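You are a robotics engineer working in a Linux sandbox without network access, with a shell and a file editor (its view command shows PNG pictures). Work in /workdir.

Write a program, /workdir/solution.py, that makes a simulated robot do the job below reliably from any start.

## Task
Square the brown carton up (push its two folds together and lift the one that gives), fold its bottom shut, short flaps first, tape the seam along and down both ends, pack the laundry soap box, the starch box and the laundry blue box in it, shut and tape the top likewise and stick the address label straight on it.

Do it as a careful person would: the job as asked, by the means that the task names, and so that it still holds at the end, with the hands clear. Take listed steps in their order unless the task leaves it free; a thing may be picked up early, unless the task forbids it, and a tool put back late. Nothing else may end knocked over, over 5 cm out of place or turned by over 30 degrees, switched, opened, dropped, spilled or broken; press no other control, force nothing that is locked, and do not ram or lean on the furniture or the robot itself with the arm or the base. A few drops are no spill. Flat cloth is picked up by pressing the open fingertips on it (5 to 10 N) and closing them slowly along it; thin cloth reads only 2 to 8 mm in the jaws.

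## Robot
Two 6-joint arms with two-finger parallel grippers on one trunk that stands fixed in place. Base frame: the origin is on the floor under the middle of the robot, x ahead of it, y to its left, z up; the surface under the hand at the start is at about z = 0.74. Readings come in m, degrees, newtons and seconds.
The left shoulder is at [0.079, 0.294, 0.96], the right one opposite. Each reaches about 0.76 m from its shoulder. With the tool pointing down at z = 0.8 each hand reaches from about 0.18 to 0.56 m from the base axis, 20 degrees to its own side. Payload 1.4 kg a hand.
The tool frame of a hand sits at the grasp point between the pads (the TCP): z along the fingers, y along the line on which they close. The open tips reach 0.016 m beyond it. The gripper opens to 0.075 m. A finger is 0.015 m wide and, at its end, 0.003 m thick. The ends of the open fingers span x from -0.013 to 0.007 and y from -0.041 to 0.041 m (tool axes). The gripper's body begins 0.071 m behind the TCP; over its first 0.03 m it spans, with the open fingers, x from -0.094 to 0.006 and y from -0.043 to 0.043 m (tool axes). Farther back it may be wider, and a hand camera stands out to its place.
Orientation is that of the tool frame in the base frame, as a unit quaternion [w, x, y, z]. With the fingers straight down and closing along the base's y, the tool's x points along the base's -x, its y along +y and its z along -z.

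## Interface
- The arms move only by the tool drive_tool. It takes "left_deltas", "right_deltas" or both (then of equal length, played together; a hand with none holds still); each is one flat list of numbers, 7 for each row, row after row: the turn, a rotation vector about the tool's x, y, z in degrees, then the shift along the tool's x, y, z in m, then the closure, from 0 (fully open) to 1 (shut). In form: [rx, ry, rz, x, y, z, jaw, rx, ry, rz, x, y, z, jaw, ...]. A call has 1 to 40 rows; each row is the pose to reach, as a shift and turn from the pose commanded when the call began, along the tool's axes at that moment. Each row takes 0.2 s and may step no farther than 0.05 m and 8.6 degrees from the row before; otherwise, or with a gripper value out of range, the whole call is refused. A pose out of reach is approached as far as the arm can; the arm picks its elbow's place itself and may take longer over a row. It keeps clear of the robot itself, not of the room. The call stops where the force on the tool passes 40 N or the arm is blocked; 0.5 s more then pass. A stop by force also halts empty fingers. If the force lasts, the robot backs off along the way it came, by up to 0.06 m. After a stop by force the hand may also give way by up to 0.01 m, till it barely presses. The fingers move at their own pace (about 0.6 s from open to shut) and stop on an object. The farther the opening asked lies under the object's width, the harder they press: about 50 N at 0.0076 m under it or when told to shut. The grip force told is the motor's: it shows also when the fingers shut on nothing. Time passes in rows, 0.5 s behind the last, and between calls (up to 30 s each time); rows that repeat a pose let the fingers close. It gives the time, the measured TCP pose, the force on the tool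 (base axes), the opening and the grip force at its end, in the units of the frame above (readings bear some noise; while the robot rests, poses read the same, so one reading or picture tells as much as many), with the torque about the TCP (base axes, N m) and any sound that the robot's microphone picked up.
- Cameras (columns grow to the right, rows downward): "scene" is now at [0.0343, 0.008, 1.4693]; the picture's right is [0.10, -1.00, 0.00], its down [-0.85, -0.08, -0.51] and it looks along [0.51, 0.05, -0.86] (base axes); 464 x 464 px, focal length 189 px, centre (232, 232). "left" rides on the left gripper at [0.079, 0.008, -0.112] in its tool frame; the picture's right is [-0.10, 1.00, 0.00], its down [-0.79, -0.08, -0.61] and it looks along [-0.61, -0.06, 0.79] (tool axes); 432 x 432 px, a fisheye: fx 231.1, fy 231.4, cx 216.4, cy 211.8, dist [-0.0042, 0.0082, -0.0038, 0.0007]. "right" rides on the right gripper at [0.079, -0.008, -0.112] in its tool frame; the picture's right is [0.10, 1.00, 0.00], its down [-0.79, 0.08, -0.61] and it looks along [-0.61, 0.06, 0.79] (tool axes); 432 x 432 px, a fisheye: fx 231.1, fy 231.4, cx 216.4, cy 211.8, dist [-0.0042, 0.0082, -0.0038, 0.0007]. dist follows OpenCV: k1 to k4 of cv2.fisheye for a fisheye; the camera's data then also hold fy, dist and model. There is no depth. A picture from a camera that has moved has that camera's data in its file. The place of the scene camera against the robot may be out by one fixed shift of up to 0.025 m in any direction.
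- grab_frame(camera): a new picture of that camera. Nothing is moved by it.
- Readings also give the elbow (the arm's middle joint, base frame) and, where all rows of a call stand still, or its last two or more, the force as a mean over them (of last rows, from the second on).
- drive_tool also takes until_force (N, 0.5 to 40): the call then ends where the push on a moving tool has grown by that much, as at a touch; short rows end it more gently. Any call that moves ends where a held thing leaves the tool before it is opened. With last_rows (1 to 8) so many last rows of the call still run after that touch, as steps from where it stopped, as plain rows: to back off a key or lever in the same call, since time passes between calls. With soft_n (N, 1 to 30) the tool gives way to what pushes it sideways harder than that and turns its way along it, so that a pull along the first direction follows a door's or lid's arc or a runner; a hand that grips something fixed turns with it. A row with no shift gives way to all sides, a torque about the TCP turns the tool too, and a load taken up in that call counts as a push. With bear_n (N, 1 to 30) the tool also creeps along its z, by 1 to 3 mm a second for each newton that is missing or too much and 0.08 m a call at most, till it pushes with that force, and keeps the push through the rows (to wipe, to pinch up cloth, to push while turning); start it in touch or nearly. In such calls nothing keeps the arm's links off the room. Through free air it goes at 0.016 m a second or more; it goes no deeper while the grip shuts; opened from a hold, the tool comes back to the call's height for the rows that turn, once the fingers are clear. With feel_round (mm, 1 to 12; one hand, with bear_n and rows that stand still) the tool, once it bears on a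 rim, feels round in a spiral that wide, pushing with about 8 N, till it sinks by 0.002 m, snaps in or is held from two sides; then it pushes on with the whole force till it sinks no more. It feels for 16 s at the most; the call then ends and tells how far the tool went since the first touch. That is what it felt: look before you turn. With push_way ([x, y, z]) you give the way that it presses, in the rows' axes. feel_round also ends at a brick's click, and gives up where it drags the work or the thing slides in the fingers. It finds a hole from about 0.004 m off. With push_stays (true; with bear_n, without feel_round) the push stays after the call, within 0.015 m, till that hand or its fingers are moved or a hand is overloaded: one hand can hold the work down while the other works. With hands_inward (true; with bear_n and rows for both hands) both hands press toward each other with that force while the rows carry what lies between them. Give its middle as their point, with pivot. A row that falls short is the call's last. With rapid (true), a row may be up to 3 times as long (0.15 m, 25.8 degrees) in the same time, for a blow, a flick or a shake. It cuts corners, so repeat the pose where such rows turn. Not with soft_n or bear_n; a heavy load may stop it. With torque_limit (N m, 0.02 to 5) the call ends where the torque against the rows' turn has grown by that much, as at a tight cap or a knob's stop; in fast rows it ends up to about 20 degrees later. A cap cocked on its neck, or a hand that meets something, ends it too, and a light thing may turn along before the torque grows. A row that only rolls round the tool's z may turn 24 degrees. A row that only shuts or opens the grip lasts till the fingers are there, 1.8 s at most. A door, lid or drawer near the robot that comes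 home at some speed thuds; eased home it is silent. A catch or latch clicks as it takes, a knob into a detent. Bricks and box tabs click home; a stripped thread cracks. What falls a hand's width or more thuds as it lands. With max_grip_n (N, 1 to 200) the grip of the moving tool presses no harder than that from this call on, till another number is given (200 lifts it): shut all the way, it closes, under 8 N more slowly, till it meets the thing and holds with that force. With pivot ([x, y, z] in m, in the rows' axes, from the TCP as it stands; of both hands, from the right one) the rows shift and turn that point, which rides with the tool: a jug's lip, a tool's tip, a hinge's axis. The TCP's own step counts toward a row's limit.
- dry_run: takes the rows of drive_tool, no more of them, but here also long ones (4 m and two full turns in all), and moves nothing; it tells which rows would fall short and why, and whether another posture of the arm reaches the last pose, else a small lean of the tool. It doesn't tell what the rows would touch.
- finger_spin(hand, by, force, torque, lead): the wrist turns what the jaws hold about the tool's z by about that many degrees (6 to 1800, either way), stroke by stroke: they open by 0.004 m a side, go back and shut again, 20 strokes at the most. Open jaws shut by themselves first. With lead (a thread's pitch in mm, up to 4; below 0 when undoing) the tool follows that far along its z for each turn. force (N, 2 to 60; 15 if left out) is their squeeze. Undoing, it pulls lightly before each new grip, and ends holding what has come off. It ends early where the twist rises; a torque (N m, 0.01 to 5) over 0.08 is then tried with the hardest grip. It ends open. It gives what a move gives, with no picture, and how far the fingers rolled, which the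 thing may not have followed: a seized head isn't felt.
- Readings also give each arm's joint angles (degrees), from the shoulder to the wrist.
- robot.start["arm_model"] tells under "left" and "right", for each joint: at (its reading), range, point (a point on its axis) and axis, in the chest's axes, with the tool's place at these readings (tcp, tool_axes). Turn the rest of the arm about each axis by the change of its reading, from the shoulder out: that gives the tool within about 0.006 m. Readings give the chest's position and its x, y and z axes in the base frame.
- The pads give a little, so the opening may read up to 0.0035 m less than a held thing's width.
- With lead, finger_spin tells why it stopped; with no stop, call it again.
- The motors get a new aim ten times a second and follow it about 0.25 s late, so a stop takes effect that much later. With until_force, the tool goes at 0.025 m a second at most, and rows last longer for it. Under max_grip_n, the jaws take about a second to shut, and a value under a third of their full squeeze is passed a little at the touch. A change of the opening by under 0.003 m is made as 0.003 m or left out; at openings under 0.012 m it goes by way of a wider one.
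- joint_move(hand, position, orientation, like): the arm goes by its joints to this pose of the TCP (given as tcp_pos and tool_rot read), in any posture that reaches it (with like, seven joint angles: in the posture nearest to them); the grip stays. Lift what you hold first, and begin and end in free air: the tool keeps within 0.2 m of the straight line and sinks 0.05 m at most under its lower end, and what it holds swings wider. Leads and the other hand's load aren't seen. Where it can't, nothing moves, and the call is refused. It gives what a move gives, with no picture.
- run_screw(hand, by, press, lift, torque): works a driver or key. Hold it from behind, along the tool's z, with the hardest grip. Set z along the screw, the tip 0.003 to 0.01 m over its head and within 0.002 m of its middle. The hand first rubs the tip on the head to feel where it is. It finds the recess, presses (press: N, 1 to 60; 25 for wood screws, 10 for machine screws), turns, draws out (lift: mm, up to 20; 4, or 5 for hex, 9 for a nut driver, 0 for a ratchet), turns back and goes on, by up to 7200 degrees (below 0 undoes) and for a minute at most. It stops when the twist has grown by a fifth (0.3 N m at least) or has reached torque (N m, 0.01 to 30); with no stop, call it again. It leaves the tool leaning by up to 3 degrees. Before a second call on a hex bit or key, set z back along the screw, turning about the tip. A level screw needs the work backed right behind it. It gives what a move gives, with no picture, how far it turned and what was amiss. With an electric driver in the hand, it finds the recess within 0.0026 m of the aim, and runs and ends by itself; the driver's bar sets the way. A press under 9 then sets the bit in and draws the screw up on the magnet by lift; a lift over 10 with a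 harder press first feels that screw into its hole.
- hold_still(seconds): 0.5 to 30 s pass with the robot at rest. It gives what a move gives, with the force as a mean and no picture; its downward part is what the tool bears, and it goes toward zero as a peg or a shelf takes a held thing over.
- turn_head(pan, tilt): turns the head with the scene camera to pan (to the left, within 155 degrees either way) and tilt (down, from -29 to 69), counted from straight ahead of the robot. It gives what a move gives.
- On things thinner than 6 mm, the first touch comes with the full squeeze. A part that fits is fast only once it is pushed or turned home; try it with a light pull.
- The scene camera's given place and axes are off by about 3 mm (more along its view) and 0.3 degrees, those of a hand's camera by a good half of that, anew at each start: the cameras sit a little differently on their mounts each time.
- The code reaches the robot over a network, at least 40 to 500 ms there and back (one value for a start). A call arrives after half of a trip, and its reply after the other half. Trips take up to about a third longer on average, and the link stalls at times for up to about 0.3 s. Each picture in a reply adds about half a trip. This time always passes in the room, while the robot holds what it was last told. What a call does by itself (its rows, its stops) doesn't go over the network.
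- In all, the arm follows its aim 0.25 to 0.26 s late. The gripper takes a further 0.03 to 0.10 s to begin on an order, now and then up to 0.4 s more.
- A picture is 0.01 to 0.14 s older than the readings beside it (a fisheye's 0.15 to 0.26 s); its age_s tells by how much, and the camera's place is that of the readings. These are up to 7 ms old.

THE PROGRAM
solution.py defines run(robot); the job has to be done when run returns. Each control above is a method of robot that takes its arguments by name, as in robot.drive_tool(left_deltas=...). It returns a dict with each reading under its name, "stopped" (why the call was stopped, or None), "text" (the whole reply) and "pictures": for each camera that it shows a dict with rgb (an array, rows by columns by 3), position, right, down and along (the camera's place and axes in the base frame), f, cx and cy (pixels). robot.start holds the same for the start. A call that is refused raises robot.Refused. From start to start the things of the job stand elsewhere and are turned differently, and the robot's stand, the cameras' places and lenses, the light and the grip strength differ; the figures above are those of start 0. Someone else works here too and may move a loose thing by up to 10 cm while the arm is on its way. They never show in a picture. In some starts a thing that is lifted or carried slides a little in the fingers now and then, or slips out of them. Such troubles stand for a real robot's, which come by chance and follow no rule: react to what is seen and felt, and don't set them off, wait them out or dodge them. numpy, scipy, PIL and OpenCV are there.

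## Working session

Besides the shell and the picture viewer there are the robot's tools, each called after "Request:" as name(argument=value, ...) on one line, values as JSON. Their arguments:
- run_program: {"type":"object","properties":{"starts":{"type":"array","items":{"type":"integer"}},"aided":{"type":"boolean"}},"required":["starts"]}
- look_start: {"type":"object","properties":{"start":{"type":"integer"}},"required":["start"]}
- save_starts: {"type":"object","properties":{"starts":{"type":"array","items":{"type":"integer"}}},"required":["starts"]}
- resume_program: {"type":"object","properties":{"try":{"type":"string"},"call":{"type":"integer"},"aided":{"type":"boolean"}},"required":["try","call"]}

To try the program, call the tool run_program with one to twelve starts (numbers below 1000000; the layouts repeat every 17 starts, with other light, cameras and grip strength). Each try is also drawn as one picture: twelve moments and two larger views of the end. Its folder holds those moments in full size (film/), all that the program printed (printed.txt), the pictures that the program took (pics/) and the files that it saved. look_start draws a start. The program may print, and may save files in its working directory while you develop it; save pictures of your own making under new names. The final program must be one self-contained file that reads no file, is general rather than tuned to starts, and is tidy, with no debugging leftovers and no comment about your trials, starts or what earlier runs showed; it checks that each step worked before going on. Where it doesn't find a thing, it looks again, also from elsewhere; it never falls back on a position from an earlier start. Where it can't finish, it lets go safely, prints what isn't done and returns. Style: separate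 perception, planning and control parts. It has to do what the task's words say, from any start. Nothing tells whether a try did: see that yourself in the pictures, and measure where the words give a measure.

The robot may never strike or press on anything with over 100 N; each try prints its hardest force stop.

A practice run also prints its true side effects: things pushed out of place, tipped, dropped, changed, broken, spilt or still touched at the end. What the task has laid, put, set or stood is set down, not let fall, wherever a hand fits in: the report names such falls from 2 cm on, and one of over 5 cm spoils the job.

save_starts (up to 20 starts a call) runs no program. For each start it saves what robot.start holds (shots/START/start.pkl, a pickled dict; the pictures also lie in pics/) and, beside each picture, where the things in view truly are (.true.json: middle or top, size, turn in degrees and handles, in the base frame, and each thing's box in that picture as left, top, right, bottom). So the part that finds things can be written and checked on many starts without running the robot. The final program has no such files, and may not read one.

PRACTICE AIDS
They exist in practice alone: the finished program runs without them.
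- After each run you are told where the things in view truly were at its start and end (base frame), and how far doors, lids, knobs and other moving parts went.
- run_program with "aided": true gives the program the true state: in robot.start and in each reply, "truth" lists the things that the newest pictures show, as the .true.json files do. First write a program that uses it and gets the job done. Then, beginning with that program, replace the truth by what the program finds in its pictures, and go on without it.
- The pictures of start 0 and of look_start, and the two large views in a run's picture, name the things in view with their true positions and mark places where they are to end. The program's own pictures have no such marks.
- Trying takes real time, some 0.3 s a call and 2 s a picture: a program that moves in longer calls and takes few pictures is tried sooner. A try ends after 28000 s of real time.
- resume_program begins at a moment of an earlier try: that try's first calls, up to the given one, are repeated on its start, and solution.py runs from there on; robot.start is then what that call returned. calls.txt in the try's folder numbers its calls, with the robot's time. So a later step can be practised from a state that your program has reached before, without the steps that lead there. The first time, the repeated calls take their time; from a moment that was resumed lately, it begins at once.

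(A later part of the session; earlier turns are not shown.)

View /workdir/v/tape.png

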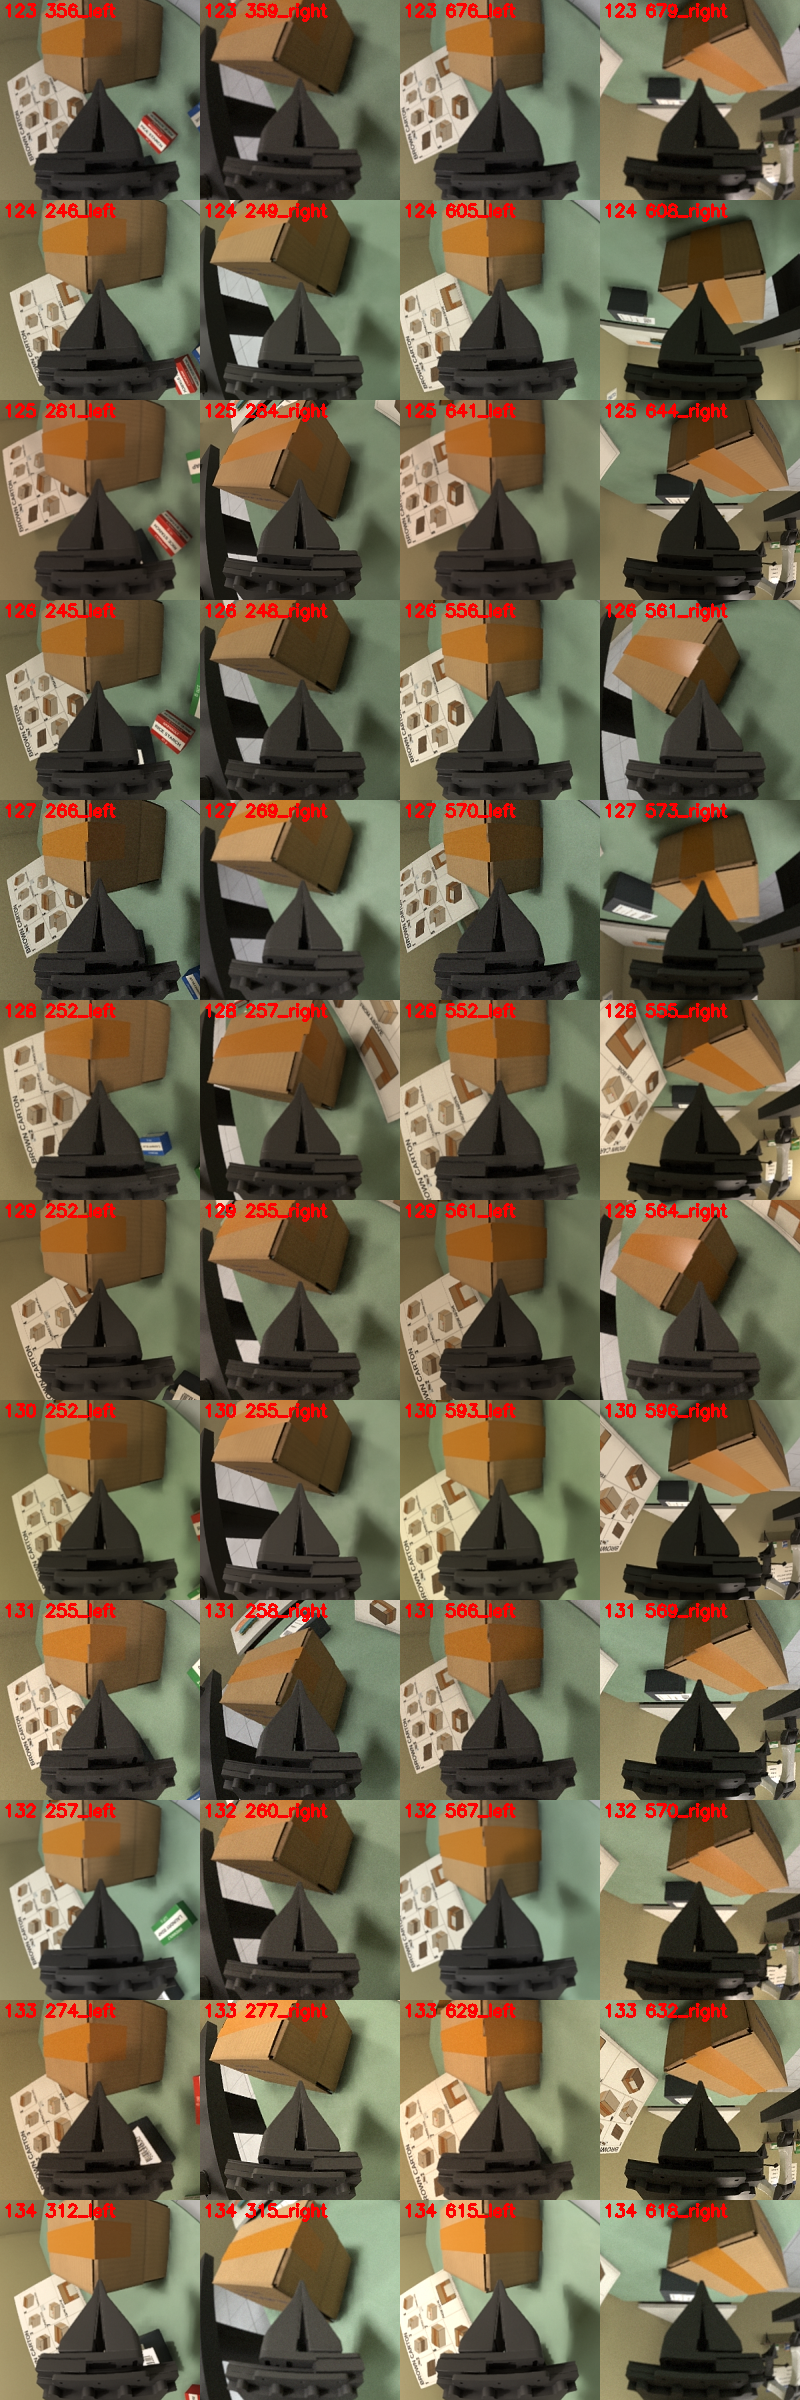

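View /workdir/v/lab.png

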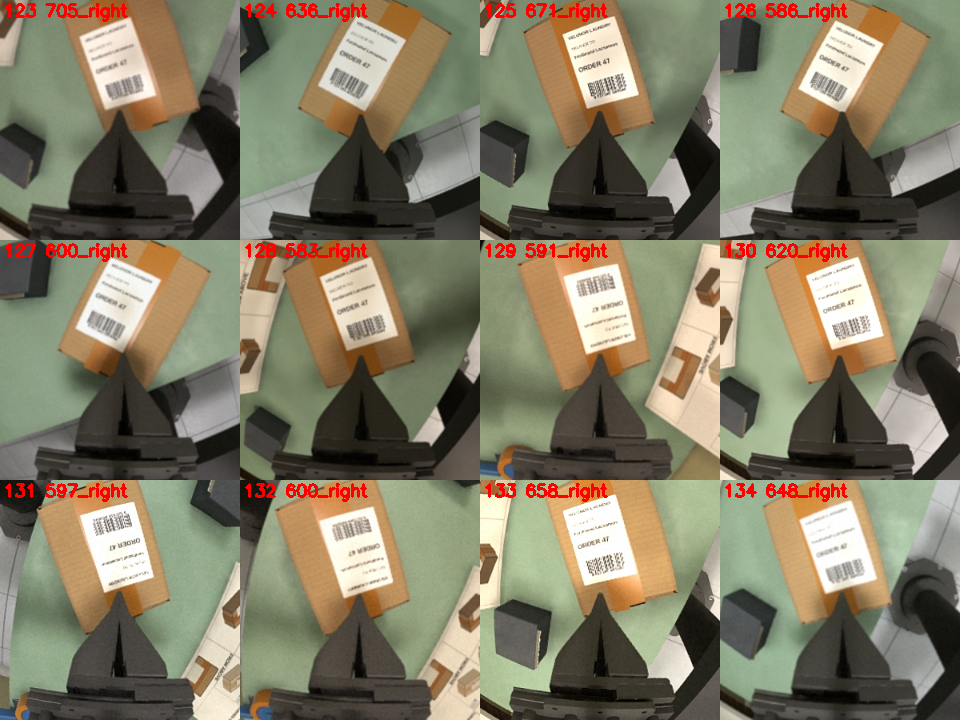

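View /workdir/v/in.png

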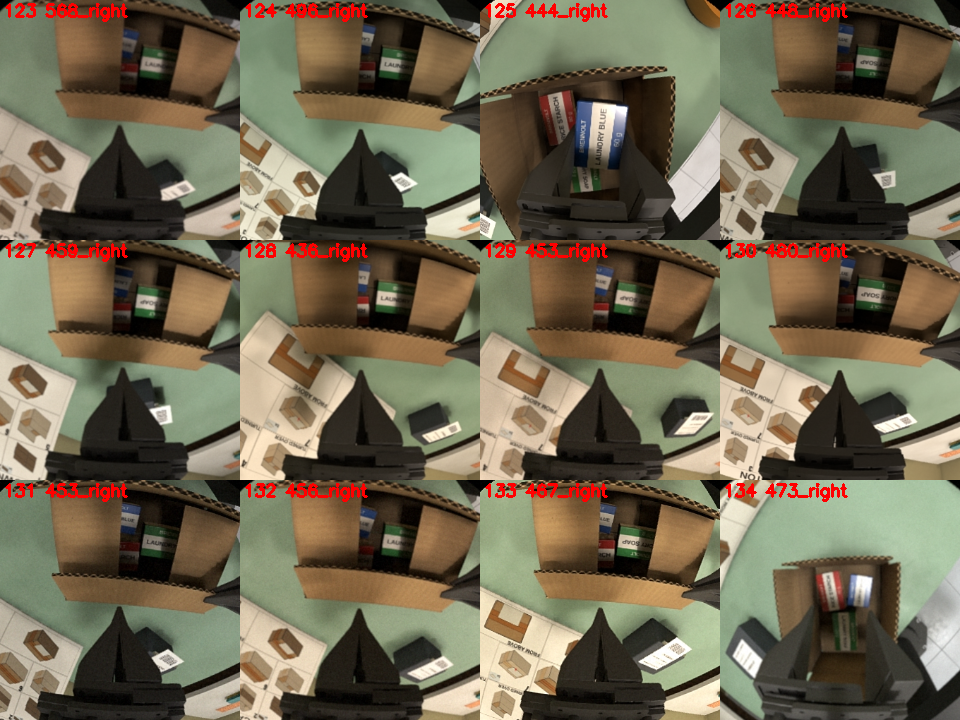

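View /workdir/v/slips.png

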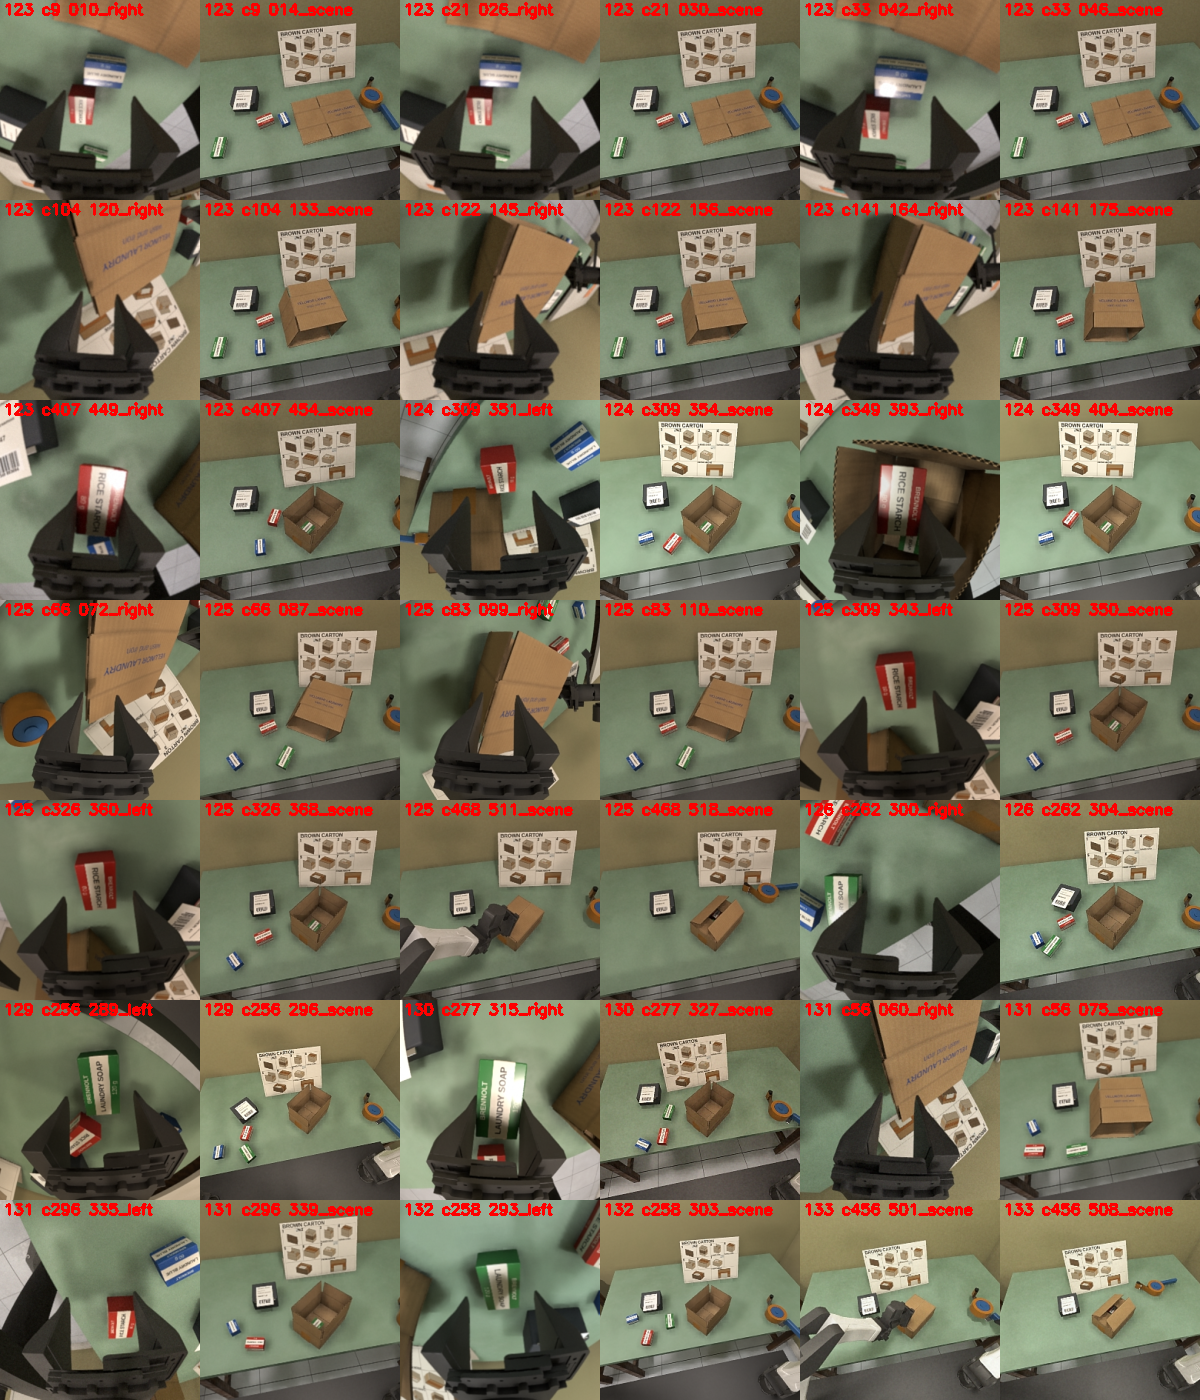

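```bash
cd /workdir && sed -n 264,280p runs/118_start130/calls.txt | tr '\n' ';'; ls runs/118_start130/pics | grep png | awk -F_ '$1>=308 && $1<=330' | tr '\n' ' '; ls runs/118_start125/pics | grep png | awk -F_ '$1>=440 && $1<=470' | tr '\n' ' '
python3 - <<'E'
import cv2,glob,os,numpy as np
def t(f,tag,crop=None):
    im=cv2.imread(f)
    if crop: 
        h=im.shape[0]; im=im[int(h*.2):int(h*.85),int(h*.2):int(h*.85)]
    im=cv2.resize(im,(300,300),interpolation=cv2.INTER_AREA); cv2.putText(im,tag+' '+os.path.basename(f)[:-4],(3,14),0,0.5,(0,0,255),2); return im
def pics(n,a,b): return [f for f in sorted(glob.glob(f'runs/118_start{n}/pics/*.png')) if a<=int(os.path.basename(f).split('_')[0])<=b]
ims=[]
for n in (125,133):
    fl=sorted(glob.glob(f'runs/118_start{n}/film/*.png')); ims+= [t(fl[2],str(n),1),t(fl[-1],str(n),1)]
ims+=[t(f,'125') for f in pics(125,445,470)[:4]]
ims+=[t(f,'130') for f in pics(130,313,330)[-4:]]
while len(ims)%4: ims.append(ims[0]*0)
cv2.imwrite('v/m.png',np.vstack([np.hstack(ims[i:i+4]) for i in range(0,len(ims),4)]))
E
cmp solution.py old/clean_118.py && cmp solution.py runs/118_start134/solution.py && echo final-is-tested; grep -n -i "start [0-9]\|trial\|earlier run\|debug\|TODO\|pickle\|imwrite\|\.load(" solution.py; grep -n "^import\|^from\|^# [A-Z]" solution.py
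```

```text
264 536.0 s drive_tool;265 536.3 s grab_frame;266 538.0 s drive_tool;267 538.3 s grab_frame;268 539.8 s drive_tool;269 541.0 s drive_tool;270 542.2 s drive_tool;271 543.6 s drive_tool;272 546.0 s drive_tool;273 547.8 s drive_tool;274 548.1 s grab_frame;275 549.6 s joint_move;276 550.8 s drive_tool;277 552.6 s hold_still;278 553.8 s drive_tool;279 555.4 s drive_tool;280 556.6 s drive_tool;308_right.png 315_right.png 327_scene.png 329_right.png 440_right.png 442_right.png 444_right.png 449_right.png 451_right.png 455_right.png 457_right.png 461_right.png 465_left.png 470_right.png final-is-tested
10:import copy
11:import math
12:import re
13:from collections import defaultdict, namedtuple
14:from contextlib import suppress
15:from functools import partial
16:from itertools import product
18:import cv2
19:import numpy as np
20:from scipy import ndimage
21:from scipy.spatial.distance import cdist
22:from scipy.spatial.transform import Rotation
26:# Geometry
150:# Arm model
302:# Shapes of the things
558:# Perception
1090:# Planning: free ways, and the choice among ways to do a thing
1248:# Planning: the moves of the job. A plan gives poses from what is known when it is called.
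1805:# Planning: where to work
1967:# Control
2138:# The job
2149:# The way of the gun's roller in the seam's frame: x, z, the gun's lean, and the push along x and z
```

View /workdir/v/m.png

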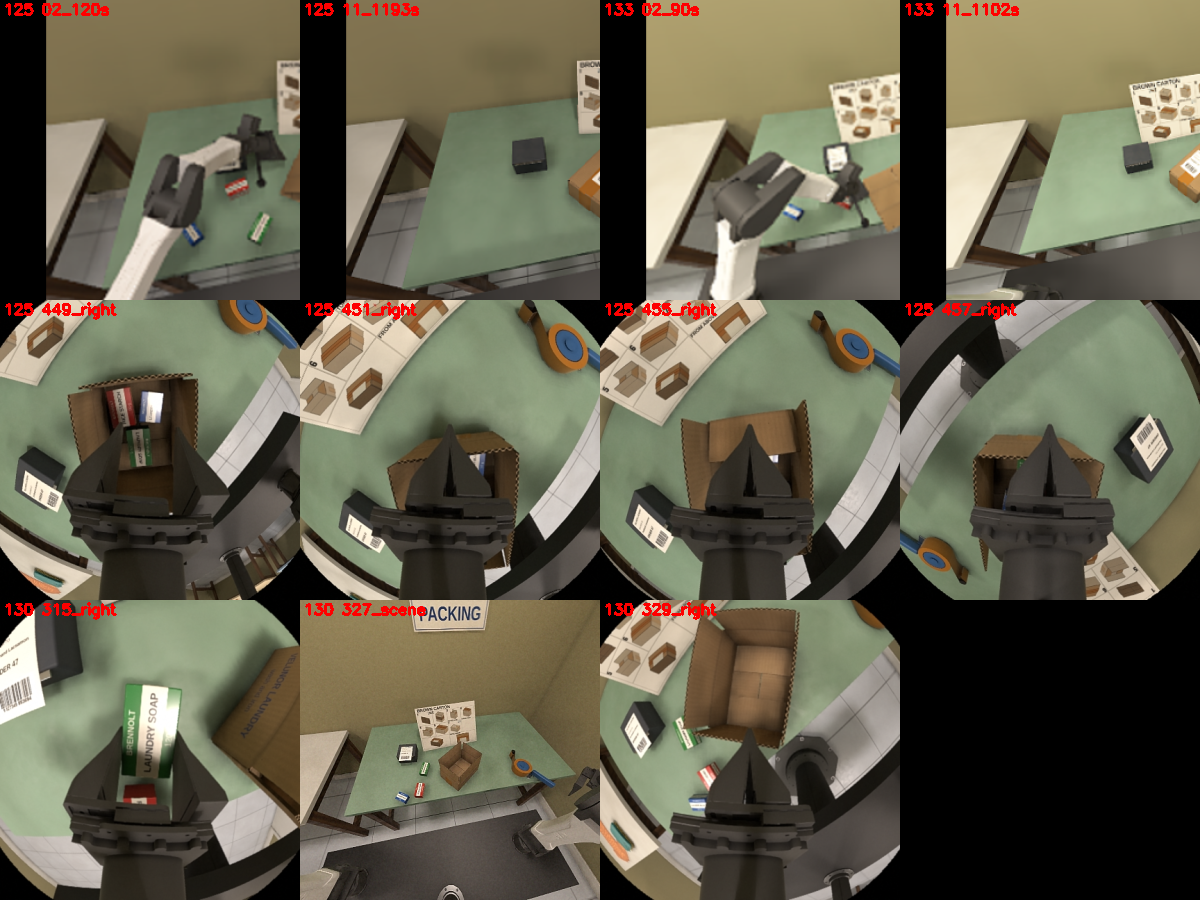

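```bash
cd /workdir && python3 - <<'E'
import cv2,glob,os,numpy as np
def t(f,tag):
    im=cv2.resize(cv2.imread(f)[0:340,46:386],(200,200),interpolation=cv2.INTER_AREA); cv2.putText(im,tag+' '+os.path.basename(f)[:-4],(3,14),0,0.5,(0,0,255),2); return im
def pics(n,a,b): return [f for f in sorted(glob.glob(f'runs/115_start{n}/pics/*_right.png')) if a<=int(os.path.basename(f).split('_')[0])<=b]
ims=[t(f,'96') for f in pics(96,393,420)[:3]]+[t(f,'122') for f in pics(122,375,440)[:15]]
while len(ims)%6: ims.append(ims[0]*0)
cv2.imwrite('v/m.png',np.vstack([np.hstack(ims[i:i+6]) for i in range(0,len(ims),6)]))
E
cmp solution.py runs/118_start134/solution.py && echo final-is-tested
```

```text
final-is-tested
```

View /workdir/v/m.png

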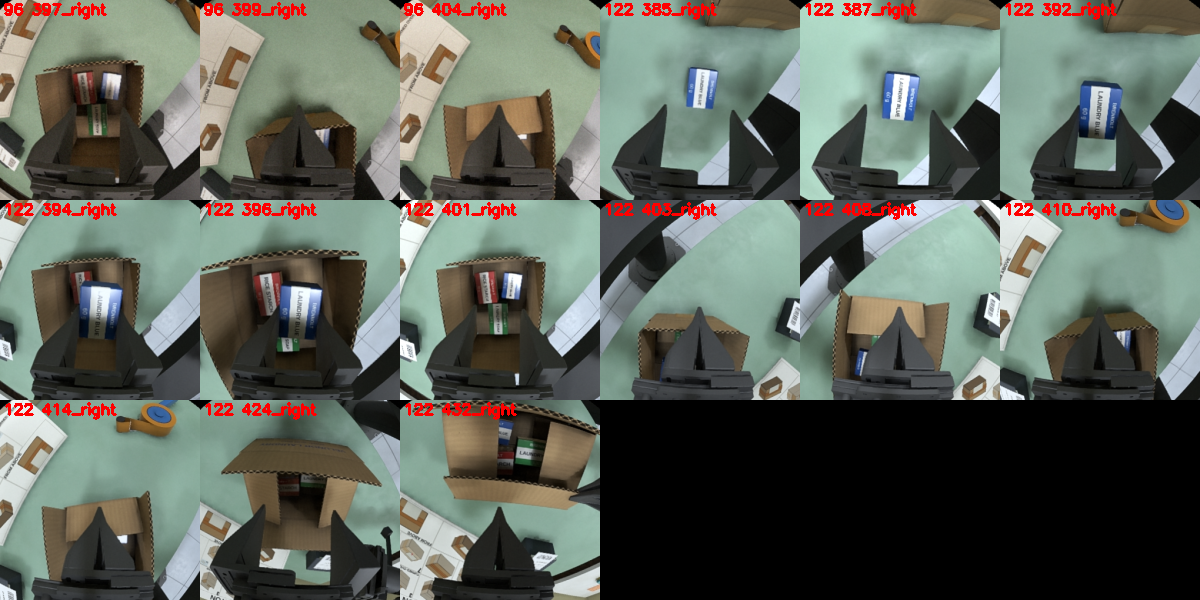

